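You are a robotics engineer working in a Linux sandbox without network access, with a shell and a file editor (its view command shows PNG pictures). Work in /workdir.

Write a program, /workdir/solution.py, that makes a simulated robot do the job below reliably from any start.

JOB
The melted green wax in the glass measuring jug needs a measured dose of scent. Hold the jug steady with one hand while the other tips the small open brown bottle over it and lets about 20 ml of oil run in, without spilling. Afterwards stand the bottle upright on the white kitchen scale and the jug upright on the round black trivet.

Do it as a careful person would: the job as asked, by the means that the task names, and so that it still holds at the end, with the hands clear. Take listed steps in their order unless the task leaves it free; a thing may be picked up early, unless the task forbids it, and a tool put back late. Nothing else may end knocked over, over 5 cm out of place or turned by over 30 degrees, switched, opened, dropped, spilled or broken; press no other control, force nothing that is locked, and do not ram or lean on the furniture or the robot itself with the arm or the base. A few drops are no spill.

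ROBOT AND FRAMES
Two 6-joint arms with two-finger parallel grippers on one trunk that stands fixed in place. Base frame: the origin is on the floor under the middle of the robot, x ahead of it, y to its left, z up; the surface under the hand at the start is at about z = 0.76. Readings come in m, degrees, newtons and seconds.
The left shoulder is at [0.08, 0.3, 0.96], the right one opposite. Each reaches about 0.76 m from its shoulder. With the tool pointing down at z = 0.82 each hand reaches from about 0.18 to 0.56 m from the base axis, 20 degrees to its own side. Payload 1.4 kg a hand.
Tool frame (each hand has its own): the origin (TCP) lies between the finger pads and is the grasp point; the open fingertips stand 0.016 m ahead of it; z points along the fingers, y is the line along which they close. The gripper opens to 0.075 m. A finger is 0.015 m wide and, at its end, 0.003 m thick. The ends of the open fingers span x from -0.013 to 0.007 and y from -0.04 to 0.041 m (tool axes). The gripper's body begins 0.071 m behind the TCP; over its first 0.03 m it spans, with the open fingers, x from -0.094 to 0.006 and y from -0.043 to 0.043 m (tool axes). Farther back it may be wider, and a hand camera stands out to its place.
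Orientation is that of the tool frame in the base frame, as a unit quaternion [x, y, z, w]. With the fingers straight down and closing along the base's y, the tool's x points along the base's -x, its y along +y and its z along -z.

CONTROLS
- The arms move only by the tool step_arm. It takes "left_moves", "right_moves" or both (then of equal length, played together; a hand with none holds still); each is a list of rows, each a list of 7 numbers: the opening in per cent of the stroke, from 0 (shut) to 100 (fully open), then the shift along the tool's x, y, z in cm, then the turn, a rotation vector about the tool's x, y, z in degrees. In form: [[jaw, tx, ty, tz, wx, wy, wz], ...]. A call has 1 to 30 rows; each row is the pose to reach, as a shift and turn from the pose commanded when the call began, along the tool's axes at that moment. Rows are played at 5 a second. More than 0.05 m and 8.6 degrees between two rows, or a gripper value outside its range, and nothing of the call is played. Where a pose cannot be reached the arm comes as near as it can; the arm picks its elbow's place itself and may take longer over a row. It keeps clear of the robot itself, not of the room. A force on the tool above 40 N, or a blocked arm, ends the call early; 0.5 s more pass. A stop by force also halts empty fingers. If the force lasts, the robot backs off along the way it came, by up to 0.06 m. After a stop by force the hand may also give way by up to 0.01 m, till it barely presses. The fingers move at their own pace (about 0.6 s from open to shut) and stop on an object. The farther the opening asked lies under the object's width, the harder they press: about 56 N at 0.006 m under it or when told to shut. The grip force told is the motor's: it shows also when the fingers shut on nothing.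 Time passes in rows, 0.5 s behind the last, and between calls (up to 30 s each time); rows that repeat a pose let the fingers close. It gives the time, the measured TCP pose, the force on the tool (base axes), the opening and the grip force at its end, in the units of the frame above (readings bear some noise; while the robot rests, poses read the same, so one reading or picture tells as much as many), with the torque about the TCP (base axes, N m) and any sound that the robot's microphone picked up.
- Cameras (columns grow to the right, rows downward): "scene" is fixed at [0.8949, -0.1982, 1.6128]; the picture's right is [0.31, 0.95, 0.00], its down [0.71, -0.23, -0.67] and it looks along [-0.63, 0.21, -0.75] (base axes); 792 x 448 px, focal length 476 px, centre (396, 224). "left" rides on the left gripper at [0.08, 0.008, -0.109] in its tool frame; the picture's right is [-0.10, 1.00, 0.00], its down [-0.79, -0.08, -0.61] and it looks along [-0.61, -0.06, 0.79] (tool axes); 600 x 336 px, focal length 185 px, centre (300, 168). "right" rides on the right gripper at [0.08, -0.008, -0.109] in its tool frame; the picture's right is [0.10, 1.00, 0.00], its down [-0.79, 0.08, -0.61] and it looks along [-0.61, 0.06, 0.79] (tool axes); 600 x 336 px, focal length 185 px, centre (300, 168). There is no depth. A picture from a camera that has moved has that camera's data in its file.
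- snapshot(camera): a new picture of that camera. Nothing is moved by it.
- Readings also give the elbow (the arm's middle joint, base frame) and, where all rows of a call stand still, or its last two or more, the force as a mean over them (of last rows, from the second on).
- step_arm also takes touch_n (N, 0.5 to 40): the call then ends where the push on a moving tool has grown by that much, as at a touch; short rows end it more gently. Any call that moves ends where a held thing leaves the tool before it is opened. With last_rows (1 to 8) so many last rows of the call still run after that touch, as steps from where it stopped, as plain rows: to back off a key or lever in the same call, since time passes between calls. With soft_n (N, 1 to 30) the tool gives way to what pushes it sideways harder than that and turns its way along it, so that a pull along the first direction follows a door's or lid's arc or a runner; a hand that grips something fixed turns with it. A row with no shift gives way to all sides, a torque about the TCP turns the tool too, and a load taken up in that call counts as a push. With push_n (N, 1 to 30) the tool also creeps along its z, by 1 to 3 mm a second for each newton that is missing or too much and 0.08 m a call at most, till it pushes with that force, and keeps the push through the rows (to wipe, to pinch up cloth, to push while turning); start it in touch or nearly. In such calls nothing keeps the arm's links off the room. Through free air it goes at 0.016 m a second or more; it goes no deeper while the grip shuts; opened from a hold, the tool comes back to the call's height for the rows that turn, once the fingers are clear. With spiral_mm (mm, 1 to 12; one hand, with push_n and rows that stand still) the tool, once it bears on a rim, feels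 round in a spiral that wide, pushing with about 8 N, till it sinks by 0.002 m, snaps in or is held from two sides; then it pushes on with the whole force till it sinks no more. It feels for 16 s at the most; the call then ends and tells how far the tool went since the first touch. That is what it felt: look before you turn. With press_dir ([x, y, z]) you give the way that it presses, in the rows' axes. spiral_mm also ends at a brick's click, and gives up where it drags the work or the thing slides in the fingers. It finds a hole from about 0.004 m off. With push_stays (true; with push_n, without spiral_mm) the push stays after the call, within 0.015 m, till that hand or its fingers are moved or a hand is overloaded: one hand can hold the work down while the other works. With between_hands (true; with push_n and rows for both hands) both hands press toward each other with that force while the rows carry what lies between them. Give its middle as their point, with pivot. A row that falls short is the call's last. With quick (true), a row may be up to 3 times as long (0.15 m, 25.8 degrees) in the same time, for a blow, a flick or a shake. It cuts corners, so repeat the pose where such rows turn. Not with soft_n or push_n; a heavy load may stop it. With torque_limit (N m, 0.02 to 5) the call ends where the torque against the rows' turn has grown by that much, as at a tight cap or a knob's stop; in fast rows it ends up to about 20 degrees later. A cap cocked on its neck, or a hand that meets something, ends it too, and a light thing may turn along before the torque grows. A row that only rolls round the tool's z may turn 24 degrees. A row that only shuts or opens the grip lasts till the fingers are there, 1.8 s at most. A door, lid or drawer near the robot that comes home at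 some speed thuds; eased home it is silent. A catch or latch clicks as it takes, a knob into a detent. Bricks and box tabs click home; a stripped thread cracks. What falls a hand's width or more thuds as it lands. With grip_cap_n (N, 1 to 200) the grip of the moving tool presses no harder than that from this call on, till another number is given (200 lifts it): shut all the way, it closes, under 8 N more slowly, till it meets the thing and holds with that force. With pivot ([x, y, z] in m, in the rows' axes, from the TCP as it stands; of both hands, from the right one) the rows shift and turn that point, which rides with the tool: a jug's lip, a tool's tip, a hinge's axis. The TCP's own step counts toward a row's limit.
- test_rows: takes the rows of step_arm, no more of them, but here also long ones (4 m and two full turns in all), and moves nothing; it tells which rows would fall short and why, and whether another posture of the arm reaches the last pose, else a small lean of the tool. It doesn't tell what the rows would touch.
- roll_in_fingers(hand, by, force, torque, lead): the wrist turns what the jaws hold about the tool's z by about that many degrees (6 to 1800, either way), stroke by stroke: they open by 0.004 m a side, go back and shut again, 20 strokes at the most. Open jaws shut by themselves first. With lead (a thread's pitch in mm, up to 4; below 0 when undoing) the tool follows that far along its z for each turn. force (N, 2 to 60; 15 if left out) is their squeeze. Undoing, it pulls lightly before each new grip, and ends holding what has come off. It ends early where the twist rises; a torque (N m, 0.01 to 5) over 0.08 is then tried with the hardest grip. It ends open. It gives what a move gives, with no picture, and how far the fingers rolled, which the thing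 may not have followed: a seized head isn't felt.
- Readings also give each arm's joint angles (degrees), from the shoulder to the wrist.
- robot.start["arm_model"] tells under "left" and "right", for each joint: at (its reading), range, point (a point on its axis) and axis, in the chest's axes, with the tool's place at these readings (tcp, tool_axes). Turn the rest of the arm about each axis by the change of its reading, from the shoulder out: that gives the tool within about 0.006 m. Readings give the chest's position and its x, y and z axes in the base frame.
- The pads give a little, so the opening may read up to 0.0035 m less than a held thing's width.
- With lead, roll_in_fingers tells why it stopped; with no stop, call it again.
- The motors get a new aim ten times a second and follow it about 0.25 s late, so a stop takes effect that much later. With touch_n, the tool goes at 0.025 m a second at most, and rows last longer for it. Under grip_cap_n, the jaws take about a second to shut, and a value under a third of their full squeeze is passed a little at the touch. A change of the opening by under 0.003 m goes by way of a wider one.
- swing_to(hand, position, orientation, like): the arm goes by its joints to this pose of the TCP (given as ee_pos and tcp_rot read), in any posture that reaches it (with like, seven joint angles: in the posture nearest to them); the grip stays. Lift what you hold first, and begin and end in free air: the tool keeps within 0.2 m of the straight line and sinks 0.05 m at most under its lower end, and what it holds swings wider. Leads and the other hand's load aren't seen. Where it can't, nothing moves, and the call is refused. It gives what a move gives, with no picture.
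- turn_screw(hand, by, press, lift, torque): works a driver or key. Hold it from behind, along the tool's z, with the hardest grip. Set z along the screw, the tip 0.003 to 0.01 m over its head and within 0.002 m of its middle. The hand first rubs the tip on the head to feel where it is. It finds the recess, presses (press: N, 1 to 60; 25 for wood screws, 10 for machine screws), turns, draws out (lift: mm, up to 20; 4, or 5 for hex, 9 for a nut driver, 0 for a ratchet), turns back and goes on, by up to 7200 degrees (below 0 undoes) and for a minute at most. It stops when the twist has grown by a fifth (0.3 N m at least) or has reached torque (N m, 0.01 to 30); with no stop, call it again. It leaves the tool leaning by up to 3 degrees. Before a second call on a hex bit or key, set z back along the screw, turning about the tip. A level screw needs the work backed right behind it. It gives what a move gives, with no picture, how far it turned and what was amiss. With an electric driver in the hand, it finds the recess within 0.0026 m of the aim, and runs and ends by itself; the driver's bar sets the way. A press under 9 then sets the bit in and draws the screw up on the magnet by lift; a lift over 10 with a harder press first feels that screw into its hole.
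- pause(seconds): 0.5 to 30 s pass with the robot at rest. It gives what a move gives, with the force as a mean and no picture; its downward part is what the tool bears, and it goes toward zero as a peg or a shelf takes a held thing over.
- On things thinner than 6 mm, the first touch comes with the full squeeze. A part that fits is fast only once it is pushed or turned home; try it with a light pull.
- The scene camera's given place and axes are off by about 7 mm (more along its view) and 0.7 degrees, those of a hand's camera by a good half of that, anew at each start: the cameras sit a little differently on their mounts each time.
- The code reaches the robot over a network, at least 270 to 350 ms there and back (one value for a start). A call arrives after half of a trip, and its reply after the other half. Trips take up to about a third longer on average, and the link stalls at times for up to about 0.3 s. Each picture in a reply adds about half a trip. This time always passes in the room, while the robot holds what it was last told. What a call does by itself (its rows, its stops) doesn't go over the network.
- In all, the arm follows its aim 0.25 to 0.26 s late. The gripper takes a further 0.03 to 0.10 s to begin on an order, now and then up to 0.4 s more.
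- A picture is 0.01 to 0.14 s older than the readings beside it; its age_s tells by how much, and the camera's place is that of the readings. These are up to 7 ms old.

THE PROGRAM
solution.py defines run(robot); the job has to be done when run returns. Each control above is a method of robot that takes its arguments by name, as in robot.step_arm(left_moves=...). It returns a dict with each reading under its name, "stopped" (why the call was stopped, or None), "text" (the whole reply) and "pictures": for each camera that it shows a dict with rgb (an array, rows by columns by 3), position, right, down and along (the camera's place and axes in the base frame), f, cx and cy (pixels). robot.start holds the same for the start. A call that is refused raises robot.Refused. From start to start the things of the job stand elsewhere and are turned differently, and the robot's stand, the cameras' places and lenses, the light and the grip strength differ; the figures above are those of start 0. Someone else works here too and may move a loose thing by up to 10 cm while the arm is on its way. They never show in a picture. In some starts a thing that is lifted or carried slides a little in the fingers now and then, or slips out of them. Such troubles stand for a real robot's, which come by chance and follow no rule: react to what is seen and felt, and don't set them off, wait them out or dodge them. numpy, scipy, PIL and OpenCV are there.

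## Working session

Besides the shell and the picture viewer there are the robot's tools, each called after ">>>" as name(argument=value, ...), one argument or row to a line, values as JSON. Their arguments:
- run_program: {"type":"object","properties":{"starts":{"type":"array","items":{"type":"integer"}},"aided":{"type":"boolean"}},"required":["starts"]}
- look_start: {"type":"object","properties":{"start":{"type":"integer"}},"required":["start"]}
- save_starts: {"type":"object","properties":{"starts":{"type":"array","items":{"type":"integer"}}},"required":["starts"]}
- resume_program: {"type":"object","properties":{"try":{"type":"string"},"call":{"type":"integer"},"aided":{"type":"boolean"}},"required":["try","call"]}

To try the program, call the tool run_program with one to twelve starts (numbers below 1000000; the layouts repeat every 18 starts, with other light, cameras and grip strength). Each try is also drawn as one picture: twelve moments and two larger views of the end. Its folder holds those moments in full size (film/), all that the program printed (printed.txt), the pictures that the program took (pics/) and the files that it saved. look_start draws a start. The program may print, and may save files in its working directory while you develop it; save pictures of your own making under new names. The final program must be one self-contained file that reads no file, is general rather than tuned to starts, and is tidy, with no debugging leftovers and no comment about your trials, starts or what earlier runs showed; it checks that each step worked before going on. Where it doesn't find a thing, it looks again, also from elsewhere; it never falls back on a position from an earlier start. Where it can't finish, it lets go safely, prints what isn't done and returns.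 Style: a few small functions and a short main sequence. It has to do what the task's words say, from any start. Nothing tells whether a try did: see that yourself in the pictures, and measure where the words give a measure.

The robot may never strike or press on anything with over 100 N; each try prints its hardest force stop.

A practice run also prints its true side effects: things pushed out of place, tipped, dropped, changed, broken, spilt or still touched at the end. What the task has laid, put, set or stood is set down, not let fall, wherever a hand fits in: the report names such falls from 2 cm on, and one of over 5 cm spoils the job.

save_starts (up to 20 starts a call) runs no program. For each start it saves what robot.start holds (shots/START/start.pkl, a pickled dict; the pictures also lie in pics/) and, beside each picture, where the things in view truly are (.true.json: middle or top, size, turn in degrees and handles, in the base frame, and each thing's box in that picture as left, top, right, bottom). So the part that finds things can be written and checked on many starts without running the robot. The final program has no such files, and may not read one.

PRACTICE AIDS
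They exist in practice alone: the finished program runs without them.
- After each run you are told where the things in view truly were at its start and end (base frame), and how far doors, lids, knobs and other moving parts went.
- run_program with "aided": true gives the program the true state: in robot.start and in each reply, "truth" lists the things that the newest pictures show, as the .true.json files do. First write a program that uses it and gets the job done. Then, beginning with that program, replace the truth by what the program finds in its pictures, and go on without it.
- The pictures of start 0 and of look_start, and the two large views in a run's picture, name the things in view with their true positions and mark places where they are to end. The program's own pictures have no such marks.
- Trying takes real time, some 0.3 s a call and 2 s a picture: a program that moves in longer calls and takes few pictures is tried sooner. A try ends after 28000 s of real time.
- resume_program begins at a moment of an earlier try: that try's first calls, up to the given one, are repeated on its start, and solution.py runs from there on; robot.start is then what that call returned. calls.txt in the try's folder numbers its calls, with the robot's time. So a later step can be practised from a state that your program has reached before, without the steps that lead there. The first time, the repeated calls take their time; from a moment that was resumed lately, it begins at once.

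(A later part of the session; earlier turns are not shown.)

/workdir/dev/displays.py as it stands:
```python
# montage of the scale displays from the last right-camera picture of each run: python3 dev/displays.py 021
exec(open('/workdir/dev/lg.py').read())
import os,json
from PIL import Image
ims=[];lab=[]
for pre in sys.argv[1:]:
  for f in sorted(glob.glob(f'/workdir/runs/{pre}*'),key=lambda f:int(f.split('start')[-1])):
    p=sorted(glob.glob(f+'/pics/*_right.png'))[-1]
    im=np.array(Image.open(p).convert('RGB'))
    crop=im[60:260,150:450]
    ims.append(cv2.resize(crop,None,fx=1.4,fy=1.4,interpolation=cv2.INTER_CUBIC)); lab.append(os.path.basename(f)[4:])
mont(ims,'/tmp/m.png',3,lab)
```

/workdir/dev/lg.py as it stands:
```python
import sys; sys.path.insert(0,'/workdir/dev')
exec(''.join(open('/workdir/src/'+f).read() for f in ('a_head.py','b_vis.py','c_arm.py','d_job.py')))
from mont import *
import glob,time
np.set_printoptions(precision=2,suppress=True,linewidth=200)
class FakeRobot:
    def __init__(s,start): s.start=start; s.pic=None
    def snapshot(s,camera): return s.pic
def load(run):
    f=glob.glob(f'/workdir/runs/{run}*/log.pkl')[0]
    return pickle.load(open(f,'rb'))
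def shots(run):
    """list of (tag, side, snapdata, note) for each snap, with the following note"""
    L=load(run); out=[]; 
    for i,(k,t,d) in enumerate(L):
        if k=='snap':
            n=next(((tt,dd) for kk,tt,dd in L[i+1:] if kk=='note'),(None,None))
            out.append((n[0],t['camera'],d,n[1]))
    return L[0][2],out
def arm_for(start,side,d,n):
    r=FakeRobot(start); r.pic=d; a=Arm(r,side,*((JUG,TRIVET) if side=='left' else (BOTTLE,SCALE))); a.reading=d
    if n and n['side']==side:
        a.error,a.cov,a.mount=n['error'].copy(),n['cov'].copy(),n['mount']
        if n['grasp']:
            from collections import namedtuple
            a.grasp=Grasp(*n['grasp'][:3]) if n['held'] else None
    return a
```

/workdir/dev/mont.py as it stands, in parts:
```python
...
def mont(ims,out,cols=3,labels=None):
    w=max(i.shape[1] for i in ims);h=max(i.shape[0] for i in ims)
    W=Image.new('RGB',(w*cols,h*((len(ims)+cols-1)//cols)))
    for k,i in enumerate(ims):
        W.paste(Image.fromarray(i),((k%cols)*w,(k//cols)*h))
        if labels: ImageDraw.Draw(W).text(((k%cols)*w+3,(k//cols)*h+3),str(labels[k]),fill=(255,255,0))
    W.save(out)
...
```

>>> run_program(
  starts=[1092,1093,1094,1095,1096,1097,1098,1099,1100,1101,1102,1103],
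)

```text
start 1092: the program ran to its end; ended at 415 s after 300 calls; force stops 0; side effects: none; picture: runs/037_start1092/film.png
truly, at the start (base frame, m): glass measuring jug middle [0.526, 0.315, 0.809], turned -148.0 degrees; fragrance oil bottle middle [0.537, 0.007, 0.816], turned -148.0 degrees; kitchen scale pan top [0.498, -0.25, 0.778], turned -90.0 degrees; trivet top [0.375, -0.026, 0.778], turned 77.0 degrees; kitchen scale tare button middle [0.394, -0.305, 0.779], slid to -0.0 (shut 0.0, open 0.002); kitchen scale middle [0.48, -0.25, 0.769], turned -90.0 degrees; lid middle [0.43, -0.4, 0.768], turned -90.0 degrees; spoon middle [0.42, 0.67, 0.769], turned 5.0 degrees; candle lighter middle [0.345, -0.62, 0.774], turned -90.0 degrees; trivet middle [0.375, -0.026, 0.769], turned 77.0 degrees; spoon rest middle [0.675, -0.42, 0.774], turned -6.0 degrees; sponge middle [0.425, -0.63, 0.776]; craft stick middle [0.67, 0.485, 0.761], turned -92.0 degrees; candle wick middle [0.668, -0.016, 0.828]; craft stick middle [0.682, 0.474, 0.761], turned -91.0 degrees; silicone spatula middle [0.69, -0.575, 0.764], turned -90.0 degrees
truly, at the end (base frame, m): glass measuring jug middle [0.385, -0.015, 0.827], turned -111.0 degrees; fragrance oil bottle middle [0.49, -0.252, 0.834], turned -175.0 degrees; kitchen scale pan top [0.498, -0.25, 0.778], turned -90.0 degrees; trivet top [0.375, -0.026, 0.778], turned 77.0 degrees; kitchen scale tare button middle [0.394, -0.305, 0.779], slid to -0.0 (shut 0.0, open 0.002); kitchen scale middle [0.48, -0.25, 0.769], turned -90.0 degrees; trivet middle [0.375, -0.026, 0.769], turned 77.0 degrees; lid middle [0.43, -0.4, 0.768], turned -90.0 degrees; candle lighter middle [0.345, -0.62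, 0.774], turned -90.0 degrees; spoon rest middle [0.675, -0.42, 0.774], turned -6.0 degrees; candle wick middle [0.668, -0.016, 0.828]; sponge middle [0.425, -0.63, 0.776]; wicked paper cup middle [0.696, -0.008, 0.804], turned -50.0 degrees; wicked paper cup middle [0.767, -0.099, 0.804], turned -65.0 degrees
truly, parts that move: kitchen scale tare button slides from 0 (shut) to 2 (open) mm: -0 at the start, -0 to -0 on the way, -0 at the end; lighter button slides from 0 (shut) to 4 (open) mm: -0 at the start, -0 to -0 on the way, -0 at the end

start 1093: the program ran to its end; ended at 357 s after 273 calls; force stops 0; side effects: none; picture: runs/037_start1093/film.png
truly, at the start (base frame, m): glass measuring jug middle [0.494, 0.182, 0.809], turned 175.0 degrees; fragrance oil bottle middle [0.517, -0.036, 0.816], turned -29.0 degrees; kitchen scale pan top [0.498, -0.2, 0.778], turned -90.0 degrees; trivet top [0.379, 0.03, 0.778], turned 6.0 degrees; kitchen scale tare button middle [0.394, -0.255, 0.779], slid to -0.0 (shut 0.0, open 0.002); lid middle [0.43, -0.35, 0.768], turned -90.0 degrees; kitchen scale middle [0.48, -0.2, 0.769], turned -90.0 degrees; candle lighter middle [0.345, -0.57, 0.774], turned -90.0 degrees; lighter button middle [0.345, -0.543, 0.79], slid to -0.0 (shut 0.0, open 0.004); trivet middle [0.379, 0.03, 0.769], turned 6.0 degrees; sponge middle [0.425, -0.58, 0.776]; spoon rest middle [0.675, -0.37, 0.774], turned -6.0 degrees; craft stick middle [0.67, 0.535, 0.761], turned -92.0 degrees; silicone spatula middle [0.69, -0.525, 0.764], turned -90.0 degrees; candle wick middle [0.668, 0.034, 0.828]; wicked paper cup middle [0.737, 0.134, 0.804], turned -10.0 degrees
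truly, at the end (base frame, m): glass measuring jug middle [0.388, 0.048, 0.827], turned -103.0 degrees; fragrance oil bottle middle [0.493, -0.201, 0.834], turned -46.0 degrees; kitchen scale pan top [0.498, -0.2, 0.778], turned -90.0 degrees; trivet top [0.379, 0.03, 0.778], turned 6.0 degrees; kitchen scale tare button middle [0.394, -0.255, 0.779], slid to -0.0 (shut 0.0, open 0.002); trivet middle [0.379, 0.03, 0.769], turned 6.0 degrees; kitchen scale middle [0.48, -0.2, 0.769], turned -90.0 degrees; lid middle [0.43, -0.35, 0.768], turned -90.0 degrees; candle lighter middle [0.345, -0.57, 0.774], turned -90.0 degrees; lighter button middle [0.345, -0.543, 0.79], slid to -0.0 (shut 0.0, open 0.004); spoon rest middle [0.675, -0.37, 0.774], turned -6.0 degrees; candle wick middle [0.668, 0.034, 0.828]; sponge middle [0.425, -0.58, 0.776]; wicked paper cup middle [0.696, 0.042, 0.804], turned -50.0 degrees; wicked paper cup middle [0.767, -0.049, 0.804], turned -65.0 degrees
truly, parts that move: kitchen scale tare button slides from 0 (shut) to 2 (open) mm: -0 at the start, -0 to -0 on the way, -0 at the end; lighter button slides from 0 (shut) to 4 (open) mm: -0 at the start, -0 to -0 on the way, -0 at the end

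start 1094: the program ran to its end; ended at 374 s after 284 calls; force stops 0; side effects: none; picture: runs/037_start1094/film.png
truly, at the start (base frame, m): glass measuring jug middle [0.433, 0.244, 0.809], turned 174.0 degrees; fragrance oil bottle middle [0.45, -0.123, 0.816], turned -161.0 degrees; kitchen scale pan top [0.498, -0.25, 0.778], turned -90.0 degrees; trivet top [0.457, 0.019, 0.778], turned 150.0 degrees; kitchen scale tare button middle [0.394, -0.305, 0.779], slid to -0.0 (shut 0.0, open 0.002); kitchen scale middle [0.48, -0.25, 0.769], turned -90.0 degrees; lid middle [0.43, -0.4, 0.768], turned -90.0 degrees; candle lighter middle [0.345, -0.62, 0.774], turned -90.0 degrees; trivet middle [0.457, 0.019, 0.769], turned 150.0 degrees; lighter button middle [0.345, -0.593, 0.79], slid to -0.0 (shut 0.0, open 0.004); spoon rest middle [0.675, -0.42, 0.774], turned -6.0 degrees; sponge middle [0.425, -0.63, 0.776]; craft stick middle [0.67, 0.485, 0.761], turned -92.0 degrees; craft stick middle [0.682, 0.474, 0.761], turned -91.0 degrees; craft stick middle [0.697, 0.491, 0.761], turned -90.0 degrees; craft stick middle [0.712, 0.469, 0.761], turned -88.0 degrees
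truly, at the end (base frame, m): glass measuring jug middle [0.459, 0.04, 0.827], turned -100.0 degrees; fragrance oil bottle middle [0.491, -0.254, 0.834], turned -179.0 degrees; kitchen scale pan top [0.498, -0.25, 0.778], turned -90.0 degrees; trivet top [0.457, 0.019, 0.778], turned 150.0 degrees; kitchen scale tare button middle [0.394, -0.305, 0.779], slid to -0.0 (shut 0.0, open 0.002); trivet middle [0.457, 0.019, 0.769], turned 150.0 degrees; kitchen scale middle [0.48, -0.25, 0.769], turned -90.0 degrees; lid middle [0.43, -0.4, 0.768], turned -90.0 degrees; candle wick middle [0.668, -0.016, 0.828]; candle lighter middle [0.345, -0.62, 0.774], turned -90.0 degrees; lighter button middle [0.345, -0.593, 0.79], slid to -0.0 (shut 0.0, open 0.004); wicked paper cup middle [0.696, -0.008, 0.804], turned -50.0 degrees; spoon rest middle [0.675, -0.42, 0.774], turned -6.0 degrees; wicked paper cup middle [0.737, 0.084, 0.804], turned -10.0 degrees; sponge middle [0.425, -0.63, 0.776]; polka dot tray middle [0.753, 0.021, 0.78], turned -112.0 degrees
truly, parts that move: kitchen scale tare button slides from 0 (shut) to 2 (open) mm: -0 at the start, -0 to -0 on the way, -0 at the end; lighter button slides from 0 (shut) to 4 (open) mm: -0 at the start, -0 to -0 on the way, -0 at the end

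start 1095: the program ran to its end; ended at 367 s after 282 calls; force stops 0; side effects: none; picture: runs/037_start1095/film.png
truly, at the start (base frame, m): glass measuring jug middle [0.483, 0.333, 0.809], turned -132.0 degrees; fragrance oil bottle middle [0.531, -0.067, 0.816], turned 122.0 degrees; kitchen scale pan top [0.498, -0.2, 0.778], turned -90.0 degrees; trivet top [0.383, 0.05, 0.778], turned -177.0 degrees; kitchen scale tare button middle [0.394, -0.255, 0.779], slid to -0.0 (shut 0.0, open 0.002); lid middle [0.43, -0.35, 0.768], turned -90.0 degrees; kitchen scale middle [0.48, -0.2, 0.769], turned -90.0 degrees; spoon middle [0.42, 0.72, 0.769], turned 5.0 degrees; candle lighter middle [0.345, -0.57, 0.774], turned -90.0 degrees; lighter button middle [0.345, -0.543, 0.79], slid to -0.0 (shut 0.0, open 0.004); sponge middle [0.425, -0.58, 0.776]; spoon rest middle [0.675, -0.37, 0.774], turned -6.0 degrees; trivet middle [0.383, 0.05, 0.769], turned -177.0 degrees; silicone spatula middle [0.69, -0.525, 0.764], turned -90.0 degrees; craft stick middle [0.67, 0.535, 0.761], turned -92.0 degrees; craft stick middle [0.682, 0.524, 0.761], turned -91.0 degrees
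truly, at the end (base frame, m): glass measuring jug middle [0.391, 0.068, 0.827], turned -101.0 degrees; fragrance oil bottle middle [0.497, -0.199, 0.834], turned 108.0 degrees; kitchen scale pan top [0.498, -0.2, 0.778], turned -90.0 degrees; trivet top [0.383, 0.05, 0.778], turned -177.0 degrees; kitchen scale tare button middle [0.394, -0.255, 0.779], slid to -0.0 (shut 0.0, open 0.002); kitchen scale middle [0.48, -0.2, 0.769], turned -90.0 degrees; trivet middle [0.383, 0.05, 0.769], turned -177.0 degrees; lid middle [0.43, -0.35, 0.768], turned -90.0 degrees; candle lighter middle [0.345, -0.57, 0.774], turned -90.0 degrees; candle wick middle [0.668, 0.034, 0.828]; spoon rest middle [0.675, -0.37, 0.774], turned -6.0 degrees; sponge middle [0.425, -0.58, 0.776]; wicked paper cup middle [0.696, 0.042, 0.804], turned -50.0 degrees; candle wick middle [0.748, 0.106, 0.836]; wicked paper cup middle [0.767, -0.049, 0.804], turned -65.0 degrees
truly, parts that move: kitchen scale tare button slides from 0 (shut) to 2 (open) mm: -0 at the start, -0 to -0 on the way, -0 at the end; lighter button slides from 0 (shut) to 4 (open) mm: -0 at the start, -0 to -0 on the way, -0 at the end

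start 1096: the program ran to its end; ended at 409 s after 310 calls; force stops 0; side effects: none; picture: runs/037_start1096/film.png
truly, at the start (base frame, m): glass measuring jug middle [0.428, 0.231, 0.809], turned 129.0 degrees; fragrance oil bottle middle [0.524, 0.013, 0.816], turned 104.0 degrees; kitchen scale pan top [0.498, -0.25, 0.778], turned -90.0 degrees; trivet top [0.376, 0.025, 0.778], turned 170.0 degrees; kitchen scale tare button middle [0.394, -0.305, 0.779], slid to -0.0 (shut 0.0, open 0.002); kitchen scale middle [0.48, -0.25, 0.769], turned -90.0 degrees; lid middle [0.43, -0.4, 0.768], turned -90.0 degrees; candle lighter middle [0.345, -0.62, 0.774], turned -90.0 degrees; trivet middle [0.376, 0.025, 0.769], turned 170.0 degrees; lighter button middle [0.345, -0.593, 0.79], slid to -0.0 (shut 0.0, open 0.004); spoon rest middle [0.675, -0.42, 0.774], turned -6.0 degrees; sponge middle [0.425, -0.63, 0.776]; craft stick middle [0.67, 0.485, 0.761], turned -92.0 degrees; craft stick middle [0.682, 0.474, 0.761], turned -91.0 degrees; craft stick middle [0.697, 0.491, 0.761], turned -90.0 degrees; craft stick middle [0.712, 0.469, 0.761], turned -88.0 degrees
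truly, at the end (base frame, m): glass measuring jug middle [0.395, 0.029, 0.827], turned -104.0 degrees; fragrance oil bottle middle [0.496, -0.248, 0.834], turned 81.0 degrees; kitchen scale pan top [0.498, -0.25, 0.778], turned -90.0 degrees; trivet top [0.376, 0.025, 0.778], turned 170.0 degrees; kitchen scale tare button middle [0.394, -0.305, 0.779], slid to -0.0 (shut 0.0, open 0.002); kitchen scale middle [0.48, -0.25, 0.769], turned -90.0 degrees; trivet middle [0.376, 0.025, 0.769], turned 170.0 degrees; lid middle [0.43, -0.4, 0.768], turned -90.0 degrees; candle lighter middle [0.345, -0.62, 0.774], turned -90.0 degrees; lighter button middle [0.345, -0.593, 0.79], slid to -0.0 (shut 0.0, open 0.004); candle wick middle [0.668, -0.016, 0.828]; spoon rest middle [0.675, -0.42, 0.774], turned -6.0 degrees; sponge middle [0.425, -0.63, 0.776]; wicked paper cup middle [0.696, -0.008, 0.804], turned -50.0 degrees; wicked paper cup middle [0.737, 0.084, 0.804], turned -10.0 degrees; wicked paper cup middle [0.767, -0.099, 0.804], turned -65.0 degrees
truly, parts that move: kitchen scale tare button slides from 0 (shut) to 2 (open) mm: -0 at the start, -0 to -0 on the way, -0 at the end; lighter button slides from 0 (shut) to 4 (open) mm: -0 at the start, -0 to -0 on the way, -0 at the end

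start 1097: the program ran to its end; ended at 655 s after 478 calls; force stops 0; side effects: none; picture: runs/037_start1097/film.png
truly, at the start (base frame, m): glass measuring jug middle [0.451, 0.247, 0.809], turned 138.0 degrees; fragrance oil bottle middle [0.451, -0.112, 0.816], turned -55.0 degrees; kitchen scale pan top [0.548, -0.25, 0.778], turned -90.0 degrees; trivet top [0.519, 0.068, 0.778], turned -94.0 degrees; kitchen scale tare button middle [0.444, -0.305, 0.779], slid to -0.0 (shut 0.0, open 0.002); lid middle [0.48, -0.4, 0.768], turned -90.0 degrees; kitchen scale middle [0.53, -0.25, 0.769], turned -90.0 degrees; trivet middle [0.519, 0.068, 0.769], turned -94.0 degrees; candle lighter middle [0.395, -0.62, 0.774], turned -90.0 degrees; lighter button middle [0.395, -0.593, 0.79], slid to -0.0 (shut 0.0, open 0.004); sponge middle [0.475, -0.63, 0.776]; spoon rest middle [0.725, -0.42, 0.774], turned -6.0 degrees; craft stick middle [0.72, 0.485, 0.761], turned -92.0 degrees; craft stick middle [0.732, 0.474, 0.761], turned -91.0 degrees; spoon middle [0.47, 0.67, 0.769], turned 5.0 degrees; craft stick middle [0.747, 0.491, 0.761], turned -90.0 degrees
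truly, at the end (base frame, m): glass measuring jug middle [0.524, 0.076, 0.827], turned -91.0 degrees; fragrance oil bottle middle [0.546, -0.255, 0.834], turned -39.0 degrees; kitchen scale pan top [0.548, -0.25, 0.778], turned -90.0 degrees; trivet top [0.519, 0.068, 0.778], turned -93.0 degrees; kitchen scale tare button middle [0.444, -0.305, 0.779], slid to -0.0 (shut 0.0, open 0.002); kitchen scale middle [0.53, -0.25, 0.769], turned -90.0 degrees; trivet middle [0.519, 0.068, 0.769], turned -93.0 degrees; lid middle [0.48, -0.4, 0.768], turned -90.0 degrees; candle wick middle [0.718, -0.016, 0.828]; candle lighter middle [0.395, -0.62, 0.774], turned -90.0 degrees; lighter button middle [0.395, -0.593, 0.79], slid to -0.0 (shut 0.0, open 0.004); wicked paper cup middle [0.746, -0.008, 0.804], turned -50.0 degrees; spoon rest middle [0.725, -0.42, 0.774], turned -6.0 degrees; wicked paper cup middle [0.787, 0.084, 0.804], turned -10.0 degrees; sponge middle [0.475, -0.63, 0.776]; polka dot tray middle [0.803, 0.021, 0.78], turned -112.0 degrees
truly, parts that move: kitchen scale tare button slides from 0 (shut) to 2 (open) mm: -0 at the start, -0 to -0 on the way, -0 at the end; lighter button slides from 0 (shut) to 4 (open) mm: -0 at the start, -0 to -0 on the way, -0 at the end
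Trouble: the bottle slipped in the fingers
Trouble: the jug slipped in the fingers

start 1098: the program ran to its end; ended at 387 s after 323 calls; force stops 0; side effects: none; picture: runs/037_start1098/film.png
truly, at the start (base frame, m): glass measuring jug middle [0.379, 0.232, 0.809], turned -166.0 degrees; fragrance oil bottle middle [0.463, 0.037, 0.816], turned 53.0 degrees; kitchen scale pan top [0.448, -0.25, 0.778], turned -90.0 degrees; trivet top [0.325, -0.012, 0.778], turned 97.0 degrees; kitchen scale tare button middle [0.344, -0.305, 0.779], slid to -0.0 (shut 0.0, open 0.002); kitchen scale middle [0.43, -0.25, 0.769], turned -90.0 degrees; lid middle [0.38, -0.4, 0.768], turned -90.0 degrees; spoon rest middle [0.625, -0.42, 0.774], turned -6.0 degrees; candle lighter middle [0.295, -0.62, 0.774], turned -90.0 degrees; craft stick middle [0.62, 0.485, 0.761], turned -92.0 degrees; craft stick middle [0.632, 0.474, 0.761], turned -91.0 degrees; trivet middle [0.325, -0.012, 0.769], turned 97.0 degrees; lighter button middle [0.295, -0.593, 0.79], slid to -0.0 (shut 0.0, open 0.004); craft stick middle [0.662, 0.469, 0.761], turned -88.0 degrees; craft stick middle [0.647, 0.491, 0.761], turned -90.0 degrees; sponge middle [0.375, -0.63, 0.776]
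truly, at the end (base frame, m): glass measuring jug middle [0.336, 0.0, 0.827], turned -113.0 degrees; fragrance oil bottle middle [0.446, -0.248, 0.834], turned 23.0 degrees; kitchen scale pan top [0.448, -0.25, 0.778], turned -90.0 degrees; kitchen scale tare button middle [0.344, -0.305, 0.779], slid to -0.0 (shut 0.0, open 0.002); kitchen scale middle [0.43, -0.25, 0.769], turned -90.0 degrees; trivet middle [0.325, -0.012, 0.769], turned 97.0 degrees; lid middle [0.38, -0.4, 0.768], turned -90.0 degrees; candle lighter middle [0.295, -0.62, 0.774], turned -90.0 degrees; lighter button middle [0.295, -0.593, 0.79], slid to -0.0 (shut 0.0, open 0.004); spoon rest middle [0.625, -0.42, 0.774], turned -6.0 degrees; candle wick middle [0.618, -0.016, 0.828]; sponge middle [0.375, -0.63, 0.776]; wicked paper cup middle [0.646, -0.008, 0.804], turned -50.0 degrees; wicked paper cup middle [0.717, -0.099, 0.804], turned -65.0 degrees
truly, parts that move: kitchen scale tare button slides from 0 (shut) to 2 (open) mm: -0 at the start, -0 to -0 on the way, -0 at the end; lighter button slides from 0 (shut) to 4 (open) mm: -0 at the start, -0 to -0 on the way, -0 at the end

start 1099: the program ran to its end; ended at 334 s after 260 calls; force stops 0; side effects: none; picture: runs/037_start1099/film.png
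truly, at the start (base frame, m): glass measuring jug middle [0.413, 0.156, 0.809], turned -84.0 degrees; fragrance oil bottle middle [0.462, -0.169, 0.816], turned 118.0 degrees; kitchen scale pan top [0.548, -0.3, 0.778], turned -90.0 degrees; trivet top [0.445, -0.03, 0.778], turned -90.0 degrees; kitchen scale tare button middle [0.444, -0.355, 0.779], slid to -0.0 (shut 0.0, open 0.002); kitchen scale middle [0.53, -0.3, 0.769], turned -90.0 degrees; lid middle [0.48, -0.45, 0.768], turned -90.0 degrees; trivet middle [0.445, -0.03, 0.769], turned -90.0 degrees; candle lighter middle [0.395, -0.67, 0.774], turned -90.0 degrees; spoon middle [0.47, 0.62, 0.769], turned 5.0 degrees; lighter button middle [0.395, -0.643, 0.79], slid to -0.0 (shut 0.0, open 0.004); craft stick middle [0.72, 0.435, 0.761], turned -92.0 degrees; craft stick middle [0.732, 0.424, 0.761], turned -91.0 degrees; craft stick middle [0.747, 0.441, 0.761], turned -90.0 degrees; candle wick middle [0.718, -0.066, 0.828]; spoon rest middle [0.725, -0.47, 0.774], turned -6.0 degrees
truly, at the end (base frame, m): glass measuring jug middle [0.455, -0.016, 0.827], turned -105.0 degrees; fragrance oil bottle middle [0.542, -0.303, 0.834], turned 100.0 degrees; kitchen scale pan top [0.548, -0.3, 0.778], turned -90.0 degrees; trivet top [0.445, -0.03, 0.778], turned -90.0 degrees; kitchen scale tare button middle [0.444, -0.355, 0.779], slid to -0.0 (shut 0.0, open 0.002); kitchen scale middle [0.53, -0.3, 0.769], turned -90.0 degrees; trivet middle [0.445, -0.03, 0.769], turned -90.0 degrees; lid middle [0.48, -0.45, 0.768], turned -90.0 degrees; candle lighter middle [0.395, -0.67, 0.774], turned -90.0 degrees; lighter button middle [0.395, -0.643, 0.79], slid to -0.0 (shut 0.0, open 0.004);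 candle wick middle [0.718, -0.066, 0.828]; spoon rest middle [0.725, -0.47, 0.774], turned -6.0 degrees; sponge middle [0.475, -0.68, 0.776]; wicked paper cup middle [0.746, -0.058, 0.804], turned -50.0 degrees; wicked paper cup middle [0.817, -0.149, 0.804], turned -65.0 degrees
truly, parts that move: kitchen scale tare button slides from 0 (shut) to 2 (open) mm: -0 at the start, -0 to -0 on the way, -0 at the end; lighter button slides from 0 (shut) to 4 (open) mm: -0 at the start, -0 to -0 on the way, -0 at the end

start 1100: the program ran to its end; ended at 432 s after 320 calls; force stops 0; side effects: none; picture: runs/037_start1100/film.png
truly, at the start (base frame, m): glass measuring jug middle [0.431, 0.219, 0.809], turned -54.0 degrees; fragrance oil bottle middle [0.538, -0.176, 0.816], turned -159.0 degrees; kitchen scale pan top [0.498, -0.3, 0.778], turned -90.0 degrees; trivet top [0.454, -0.027, 0.778], turned -132.0 degrees; kitchen scale tare button middle [0.394, -0.355, 0.779], slid to -0.0 (shut 0.0, open 0.002); kitchen scale middle [0.48, -0.3, 0.769], turned -90.0 degrees; lid middle [0.43, -0.45, 0.768], turned -90.0 degrees; trivet middle [0.454, -0.027, 0.769], turned -132.0 degrees; craft stick middle [0.67, 0.435, 0.761], turned -92.0 degrees; craft stick middle [0.682, 0.424, 0.761], turned -91.0 degrees; candle lighter middle [0.345, -0.67, 0.774], turned -90.0 degrees; spoon middle [0.42, 0.62, 0.769], turned 5.0 degrees; craft stick middle [0.697, 0.441, 0.761], turned -90.0 degrees; craft stick middle [0.712, 0.419, 0.761], turned -88.0 degrees; spoon rest middle [0.675, -0.47, 0.774], turned -6.0 degrees; candle wick middle [0.668, -0.066, 0.828]
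truly, at the end (base frame, m): glass measuring jug middle [0.472, -0.006, 0.827], turned -103.0 degrees; fragrance oil bottle middle [0.479, -0.308, 0.834], turned -169.0 degrees; kitchen scale pan top [0.498, -0.3, 0.778], turned -90.0 degrees; trivet top [0.454, -0.027, 0.778], turned -132.0 degrees; kitchen scale tare button middle [0.394, -0.355, 0.779], slid to -0.0 (shut 0.0, open 0.002); kitchen scale middle [0.48, -0.3, 0.769], turned -90.0 degrees; trivet middle [0.454, -0.027, 0.769], turned -132.0 degrees; lid middle [0.43, -0.45, 0.768], turned -90.0 degrees; wicked paper cup middle [0.696, -0.058, 0.804], turned -50.0 degrees; candle lighter middle [0.345, -0.67, 0.774], turned -90.0 degrees; lighter button middle [0.345, -0.643, 0.79], slid to -0.0 (shut 0.0, open 0.004); wicked paper cup middle [0.737, 0.034, 0.804], turned -10.0 degrees; spoon rest middle [0.675, -0.47, 0.774], turned -6.0 degrees; sponge middle [0.425, -0.68, 0.776]; polka dot tray middle [0.753, -0.029, 0.78], turned -112.0 degrees; candle wick middle [0.798, -0.031, 0.84]
truly, parts that move: kitchen scale tare button slides from 0 (shut) to 2 (open) mm: -0 at the start, -0 to -0 on the way, -0 at the end; lighter button slides from 0 (shut) to 4 (open) mm: -0 at the start, -0 to -0 on the way, -0 at the end

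start 1101: the program ran to its end; ended at 382 s after 280 calls; force stops 0; side effects: none; picture: runs/037_start1101/film.png
truly, at the start (base frame, m): glass measuring jug middle [0.521, 0.201, 0.809], turned 112.0 degrees; fragrance oil bottle middle [0.5, -0.168, 0.816], turned -151.0 degrees; kitchen scale pan top [0.548, -0.3, 0.778], turned -90.0 degrees; trivet top [0.459, -0.015, 0.778], turned -99.0 degrees; kitchen scale tare button middle [0.444, -0.355, 0.779], slid to -0.0 (shut 0.0, open 0.002); kitchen scale middle [0.53, -0.3, 0.769], turned -90.0 degrees; lid middle [0.48, -0.45, 0.768], turned -90.0 degrees; trivet middle [0.459, -0.015, 0.769], turned -99.0 degrees; candle lighter middle [0.395, -0.67, 0.774], turned -90.0 degrees; spoon middle [0.47, 0.62, 0.769], turned 5.0 degrees; lighter button middle [0.395, -0.643, 0.79], slid to -0.0 (shut 0.0, open 0.004); craft stick middle [0.72, 0.435, 0.761], turned -92.0 degrees; craft stick middle [0.732, 0.424, 0.761], turned -91.0 degrees; craft stick middle [0.747, 0.441, 0.761], turned -90.0 degrees; candle wick middle [0.718, -0.066, 0.828]; craft stick middle [0.762, 0.419, 0.761], turned -88.0 degrees
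truly, at the end (base frame, m): glass measuring jug middle [0.472, 0.003, 0.827], turned -102.0 degrees; fragrance oil bottle middle [0.547, -0.304, 0.834], turned -166.0 degrees; kitchen scale pan top [0.548, -0.3, 0.778], turned -90.0 degrees; trivet top [0.459, -0.015, 0.778], turned -99.0 degrees; kitchen scale tare button middle [0.444, -0.355, 0.779], slid to -0.0 (shut 0.0, open 0.002); kitchen scale middle [0.53, -0.3, 0.769], turned -90.0 degrees; trivet middle [0.459, -0.015, 0.769], turned -99.0 degrees; lid middle [0.48, -0.45, 0.768], turned -90.0 degrees; candle lighter middle [0.395, -0.67, 0.774], turned -90.0 degrees; lighter button middle [0.395, -0.643, 0.79], slid to -0.0 (shut 0.0, open 0.004); candle wick middle [0.718, -0.066, 0.828]; spoon rest middle [0.725, -0.47, 0.774], turned -6.0 degrees; sponge middle [0.475, -0.68, 0.776]; wicked paper cup middle [0.746, -0.058, 0.804], turned -50.0 degrees; wicked paper cup middle [0.817, -0.149, 0.804], turned -65.0 degrees; wicked paper cup middle [0.787, 0.034, 0.804], turned -10.0 degrees
truly, parts that move: kitchen scale tare button slides from 0 (shut) to 2 (open) mm: -0 at the start, -0 to -0 on the way, -0 at the end; lighter button slides from 0 (shut) to 4 (open) mm: -0 at the start, -0 to -0 on the way, -0 at the end

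start 1102: the program ran to its end; ended at 424 s after 331 calls; force stops 0; side effects: none; picture: runs/037_start1102/film.png
truly, at the start (base frame, m): glass measuring jug middle [0.469, 0.221, 0.809], turned -104.0 degrees; fragrance oil bottle middle [0.539, -0.09, 0.816], turned -85.0 degrees; kitchen scale pan top [0.498, -0.3, 0.778], turned -90.0 degrees; trivet top [0.395, -0.03, 0.778], turned -90.0 degrees; kitchen scale tare button middle [0.394, -0.355, 0.779], slid to -0.0 (shut 0.0, open 0.002); kitchen scale middle [0.48, -0.3, 0.769], turned -90.0 degrees; lid middle [0.43, -0.45, 0.768], turned -90.0 degrees; trivet middle [0.395, -0.03, 0.769], turned -90.0 degrees; craft stick middle [0.67, 0.435, 0.761], turned -92.0 degrees; craft stick middle [0.682, 0.424, 0.761], turned -91.0 degrees; candle lighter middle [0.345, -0.67, 0.774], turned -90.0 degrees; spoon middle [0.42, 0.62, 0.769], turned 5.0 degrees; craft stick middle [0.697, 0.441, 0.761], turned -90.0 degrees; spoon rest middle [0.675, -0.47, 0.774], turned -6.0 degrees; lighter button middle [0.345, -0.643, 0.79], slid to -0.0 (shut 0.0, open 0.004); candle wick middle [0.668, -0.066, 0.828]
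truly, at the end (base frame, m): glass measuring jug middle [0.403, -0.013, 0.827], turned -111.0 degrees; fragrance oil bottle middle [0.501, -0.3, 0.834], turned -105.0 degrees; kitchen scale pan top [0.498, -0.3, 0.778], turned -90.0 degrees; trivet top [0.395, -0.03, 0.778], turned -90.0 degrees; kitchen scale tare button middle [0.394, -0.355, 0.779], slid to -0.0 (shut 0.0, open 0.002); kitchen scale middle [0.48, -0.3, 0.769], turned -90.0 degrees; trivet middle [0.395, -0.03, 0.769], turned -90.0 degrees; lid middle [0.43, -0.45, 0.768], turned -90.0 degrees; candle lighter middle [0.345, -0.67, 0.774], turned -90.0 degrees; lighter button middle [0.345, -0.643, 0.79], slid to -0.0 (shut 0.0, open 0.004); candle wick middle [0.668, -0.066, 0.828]; spoon rest middle [0.675, -0.47, 0.774], turned -6.0 degrees; wicked paper cup middle [0.696, -0.058, 0.804], turned -50.0 degrees; sponge middle [0.425, -0.68, 0.776]; wicked paper cup middle [0.767, -0.149, 0.804], turned -65.0 degrees; wicked paper cup middle [0.737, 0.034, 0.804], turned -10.0 degrees
truly, parts that move: kitchen scale tare button slides from 0 (shut) to 2 (open) mm: -0 at the start, -0 to -0 on the way, -0 at the end; lighter button slides from 0 (shut) to 4 (open) mm: -0 at the start, -0 to -0 on the way, -0 at the end
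Trouble: the jug slipped in the fingers

start 1103: the program ran to its end; ended at 605 s after 445 calls; force stops 0; side effects: none; picture: runs/037_start1103/film.png
truly, at the start (base frame, m): glass measuring jug middle [0.451, 0.332, 0.809], turned -87.0 degrees; fragrance oil bottle middle [0.472, 0.03, 0.816], turned -163.0 degrees; kitchen scale pan top [0.448, -0.25, 0.778], turned -90.0 degrees; trivet top [0.335, -0.059, 0.778], turned 87.0 degrees; kitchen scale tare button middle [0.344, -0.305, 0.779], slid to -0.0 (shut 0.0, open 0.002); kitchen scale middle [0.43, -0.25, 0.769], turned -90.0 degrees; lid middle [0.38, -0.4, 0.768], turned -90.0 degrees; trivet middle [0.335, -0.059, 0.769], turned 87.0 degrees; spoon rest middle [0.625, -0.42, 0.774], turned -6.0 degrees; candle lighter middle [0.295, -0.62, 0.774], turned -90.0 degrees; lighter button middle [0.295, -0.593, 0.79], slid to -0.0 (shut 0.0, open 0.004); craft stick middle [0.662, 0.469, 0.761], turned -88.0 degrees; sponge middle [0.375, -0.63, 0.776]; candle wick middle [0.618, -0.016, 0.828]; wicked paper cup middle [0.687, 0.084, 0.804], turned -10.0 degrees; craft stick middle [0.687, 0.497, 0.761], turned -81.0 degrees
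truly, at the end (base frame, m): glass measuring jug middle [0.341, -0.041, 0.827], turned -116.0 degrees; fragrance oil bottle middle [0.444, -0.251, 0.834], turned 175.0 degrees; kitchen scale pan top [0.448, -0.25, 0.778], turned -90.0 degrees; kitchen scale tare button middle [0.344, -0.305, 0.779], slid to -0.0 (shut 0.0, open 0.002); kitchen scale middle [0.43, -0.25, 0.769], turned -90.0 degrees; trivet middle [0.335, -0.059, 0.769], turned 87.0 degrees; lid middle [0.38, -0.4, 0.768], turned -90.0 degrees; candle wick middle [0.618, -0.016, 0.828]; candle lighter middle [0.295, -0.62, 0.774], turned -90.0 degrees; spoon rest middle [0.625, -0.42, 0.774], turned -6.0 degrees; wicked paper cup middle [0.646, -0.008, 0.804], turned -50.0 degrees; sponge middle [0.375, -0.63, 0.776]; candle wick middle [0.698, 0.056, 0.836]; wicked paper cup middle [0.687, 0.084, 0.804], turned -10.0 degrees; wicked paper cup middle [0.717, -0.099, 0.804], turned -65.0 degrees
truly, parts that move: kitchen scale tare button slides from 0 (shut) to 2 (open) mm: -0 at the start, -0 to -0 on the way, -0 at the end; lighter button slides from 0 (shut) to 4 (open) mm: -0 at the start, -0 to -0 on the way, -0 at the end
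Trouble: the bottle slipped in the fingers
Trouble: the jug slipped in the fingers
Trouble: the bottle slipped in the fingers
```

```bash
cd /workdir && python3 dev/displays.py 037; for s in 1097 1102 1103; do echo == $s; ls runs/037_start$s/pics | grep png | sed 's/.png//; s/_left/l/; s/_right/r/; s/_scene/s/' | tr '\n' ' ' | fold -w 200; echo; done
```

```text
== 1097
000l 000r 000s 003r 004r 009r 011r 014r 016r 019s 022r 023s 026r 027s 030r 031s 034r 035s 038r 039s 042r 043s 046r 047s 050l 051l 054l 057l 061l 063l 069l 091l 093l 095l 098s 101l 102s 105l 106s 109l 
110s 113l 114s 117l 118s 121l 122s 125l 126s 129l 130s 133l 134s 137l 138s 141l 142s 145l 146s 148r 158r 160r 163r 188r 191r 193r 195r 198r 200s 203r 204s 207r 208s 211r 212s 215r 216s 219r 220s 223r 
224s 225s 227r 237r 239r 241r 244r 249r 251l 254l 257l 260l 264l 267l 270l 273l 276l 279l 283l 286l 289l 292l 295l 298l 302l 305l 308l 311l 314l 317l 321l 324l 328s 331r 332s 335r 336s 339r 340s 343r 
344s 347r 348s 351r 352s 355r 356s 359r 360s 363r 364s 367r 368s 371r 372s 385r 386s 389l 390s 393l 394s 395l 396s 399l 400s 403l 425l 427l 429l 431l 433l 436l 438l 452l 454l 457l 459s 462l 463s 466l 
467s 470l 471s 474l 475s 478l 479s 482l 483s 486l 487s 490l 491s 492l 493s 508l 
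== 1102
000l 000r 000s 003r 004r 009r 011r 014r 016r 018s 021r 022s 025r 026s 029r 030s 033r 034s 037r 038s 041r 042s 045r 046s 049r 050s 053r 054s 057r 058s 061l 062l 065l 068l 072l 074l 077l 089l 091l 094l 
096s 099l 100s 103l 104s 107l 108s 111l 112s 115l 116s 119l 120s 122s 125s 128l 135l 138l 141l 144l 146l 148s 151l 152s 155l 156s 159l 160s 163l 164s 167l 168s 171l 172s 175l 176s 179l 180s 183l 184s 
187l 188s 191l 192s 194r 198r 201r 203r 205r 208r 210l 214l 217l 220l 223l 226l 230l 233l 236l 239l 242l 246l 249l 252l 255l 258l 261l 265l 268l 271l 274l 277l 281l 284l 287l 290l 295s 298r 299s 302r 
303s 306r 307s 310r 311s 314r 315s 318r 319s 322r 323s 326r 327s 338r 339s 340l 341s 352l 
== 1103
000l 000r 000s 003r 004r 009r 011r 014r 016r 019s 022r 023s 026r 027s 030r 031s 034r 047r 052r 054r 057r 059r 062s 065r 066s 069r 070s 073r 074s 077r 078s 081r 082s 085r 086s 089r 090s 093r 094s 097r 
098s 101r 102s 105r 106s 109r 110s 113l 114l 117l 119l 123l 125l 127l 136l 138l 140l 143s 146l 147s 150l 151s 154l 155s 158l 159s 162l 163s 166l 167s 170l 171s 174l 175s 178l 179s 182l 183s 186l 187s 
190l 191s 194l 195s 198l 199s 202l 203s 221s 224l 226l 229l 232l 234l 236l 239s 242l 243s 246l 247s 250l 251s 254l 255s 258l 259s 262l 263s 266l 267s 270l 271s 273r 277r 297r 300r 302r 304r 307r 309s 
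312r 313s 316r 317s 318s 320r 324r 326r 328r 331r 334r 336l 339l 342l 345l 348l 351l 355l 358l 361l 364l 367l 370l 373l 376l 380l 383l 386l 389l 392l 395l 398l 401l 405l 408l 411l 414l 418s 421r 422s 
425r 426s 429r 430s 433r 434s 437r 438s 448r 449s 452l 453s 454l 455s 468l 471l 
```

View /tmp/m.png

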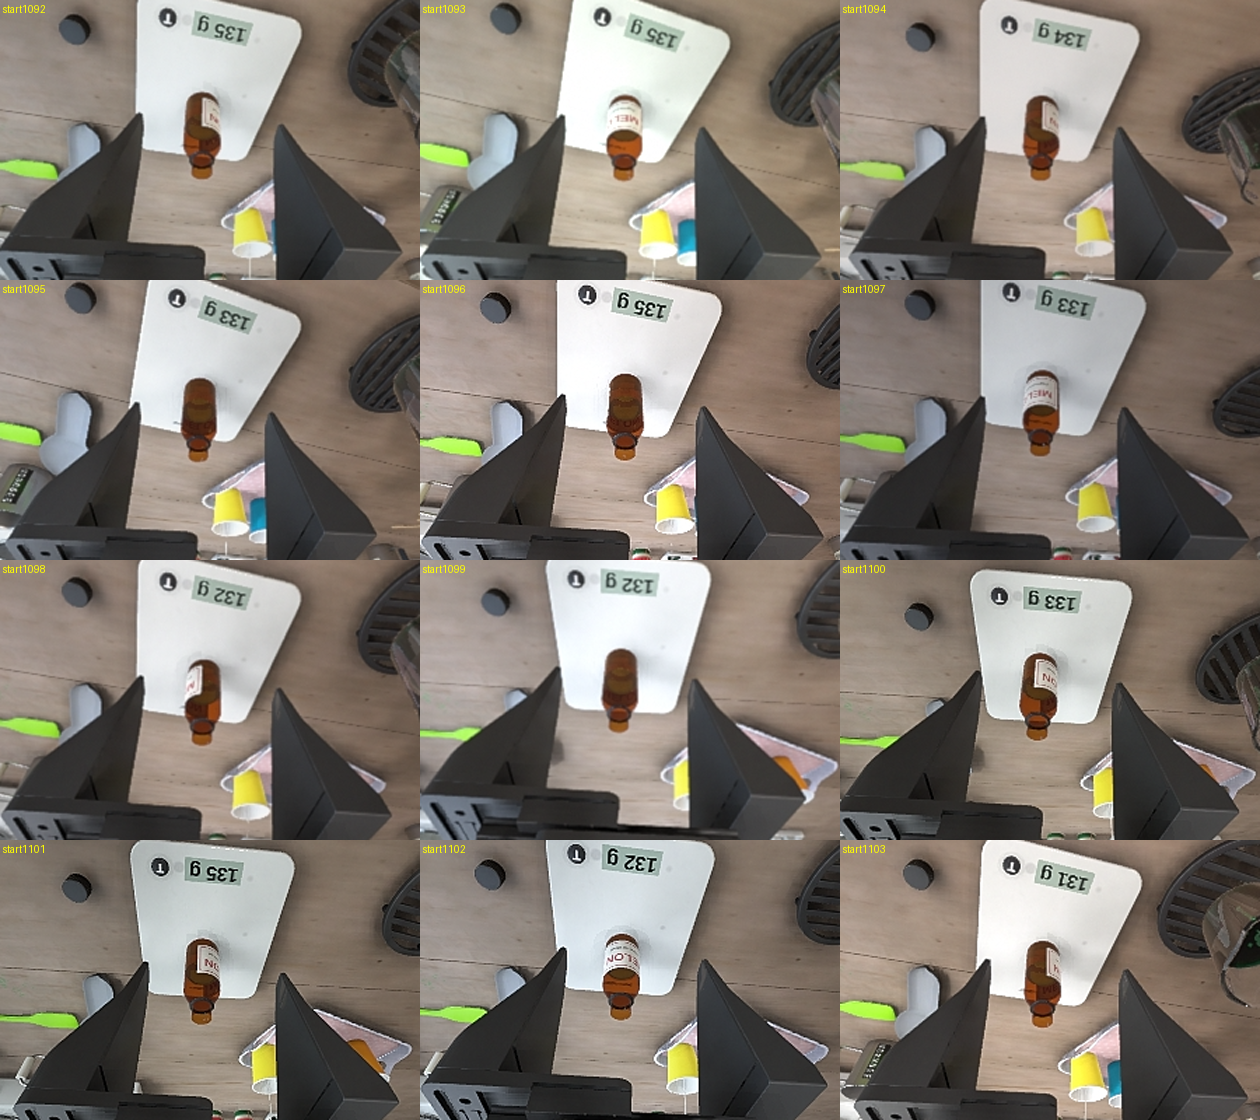

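```bash
cd /workdir; python3 - <<'E'
exec(open('/workdir/dev/lg.py').read())
import os,itertools
from PIL import Image
ims=[];lab=[]
for f in sorted(glob.glob('runs/036_*')+glob.glob('runs/037_*')):
    pics=sorted(glob.glob(f+'/pics/*.png'))
    groups=[list(g) for k,g in itertools.groupby(pics,key=lambda p:p.endswith('_left.png')) if k]
    p=max(groups,key=len)[-1]
    ims.append(np.array(Image.open(p).convert('RGB'))[0:250,195:405]); lab.append(f[-4:]+' '+os.path.basename(p)[:3])
mont(ims,'/tmp/m.png',6,lab)
E
cmp solution.py dev/solution_v6.py && cmp solution.py runs/037_start1103/solution.py && echo "final file = the one run"; grep -n "#" solution.py | grep -v "\-\-\-\-"; python3 -m pyflakes solution.py 2>&1 | head
```

```text
final file = the one run
93:# parts: convex point sets; likeness: how much a pixel's colour, set against the table's, is the thing's;
94:# least: the score that counts as a sighting; contrast: the mix of red, green and blue that is higher
95:# inside its outline than outside; round: alike from all sides; grip, width: where the pads hold it.
98:SURE = 0.45  # a thing counts as found when this share of its outline lies on edges
310:CAMERA = np.array([0.08, 0, -0.109])  # in the tool frame
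311:HOVER, STRIDE = 0.015, 0.03           # loads travel this low and in steps this short, so that a slip does no harm
313:Grasp = namedtuple('Grasp', 'offset axes width')  # the held thing's foot and axes in the tool frame, the grip's width
320:    fixed, free = (np.diag(spread) ** 2 / 1e6 for spread in ([1, 1, 0.5, 10, 10, 1], [8, 2, 8, 20, 200, 1]))  # mm, mrad
352:        self.scene_offset, self.poured = None, 0  # the scene camera's error at the stand; ml let out so far
604:VIEWPOINTS = {  # x, y, heading, pitch
609:HOLD_PITCH, HOLD_TURN = -46, 116  # the jug is carried from the side, its handle turned this far left of the arm
735:STANDING = 6  # in N; so much upward force on the hand is more than the joints' friction: the load stands
813:DOSE, PER_DEGREE = 20, 3.6    # in ml; once the oil runs, each further degree of tilt lets that much out
814:DRY_TILT, LAST_TILT = 72, 95  # between these tilts the jug is watched for oil
815:SPOTS, DROPS = 40, 15         # so many of the wax's pixels show the first oil, and so many change when more follows
816:UNSEEN = 8                    # in ml; so much does not run without a drop being seen
817:POUR_REACH = 0.47             # the farthest ahead that the bottle can be tipped over the jug
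854:        if left.grasp is not grasp:  # the jug has swung in the fingers, so this view tells nothing
858:            if unseen > UNSEEN:  # the oil has stopped
python3.13: No module named pyflakesgrep: warning: stray \ before -
grep: warning: stray \ before -
grep: warning: stray \ before -
```

View /tmp/m.png

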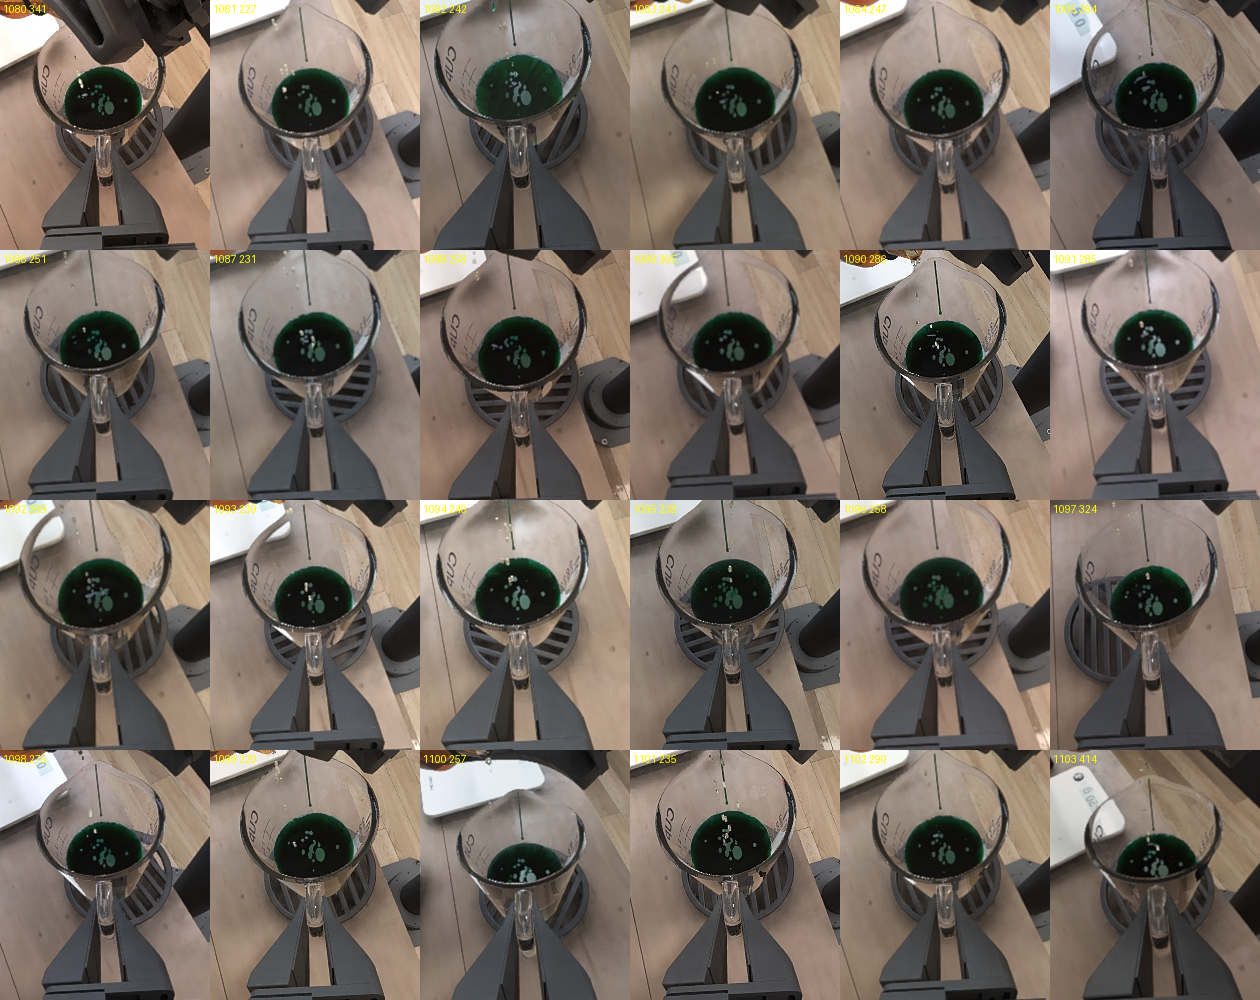

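View /workdir/runs/037_start1103/film.png

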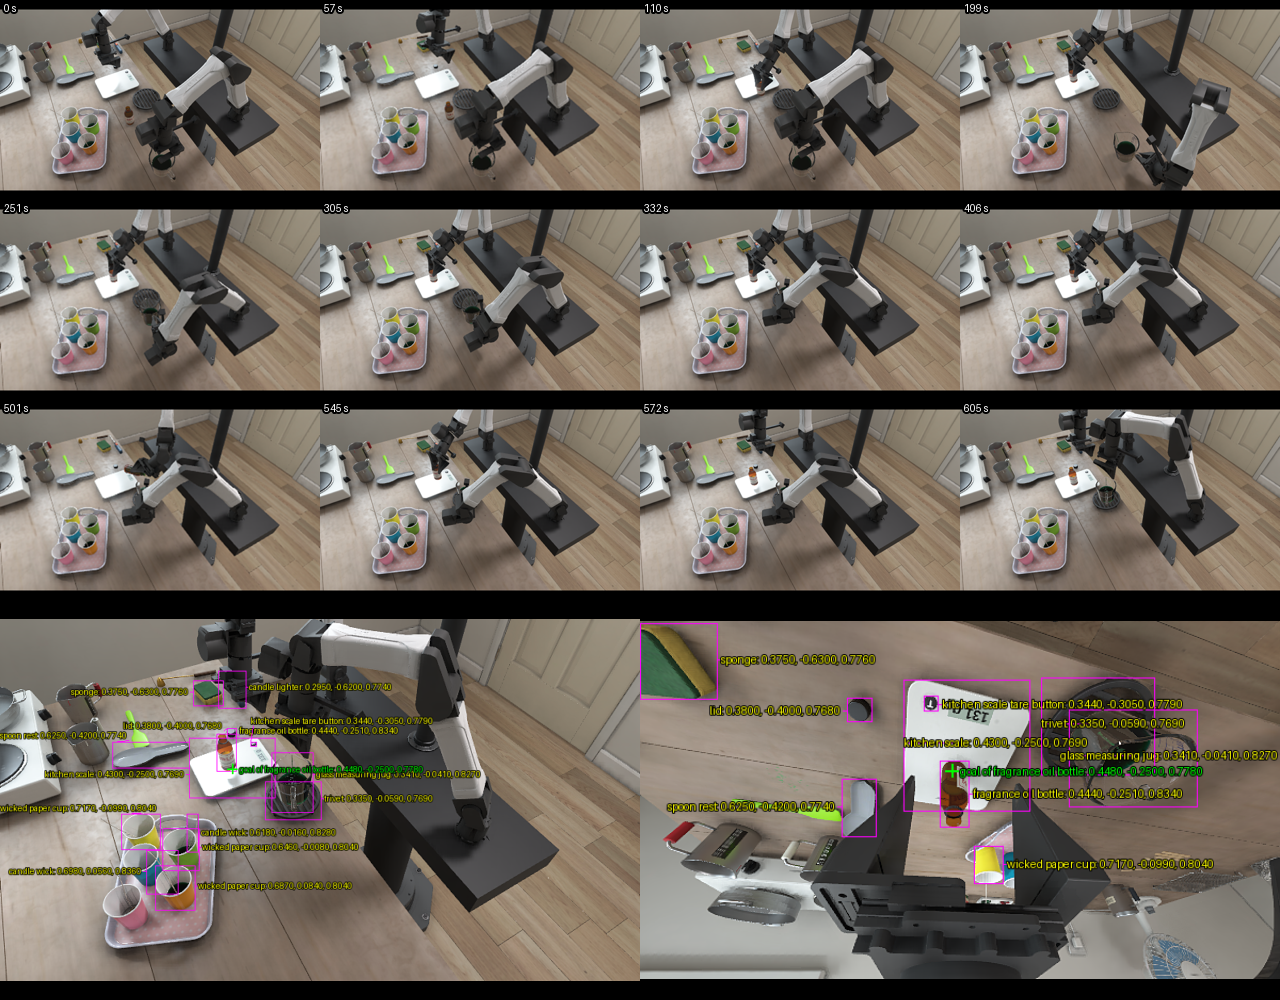

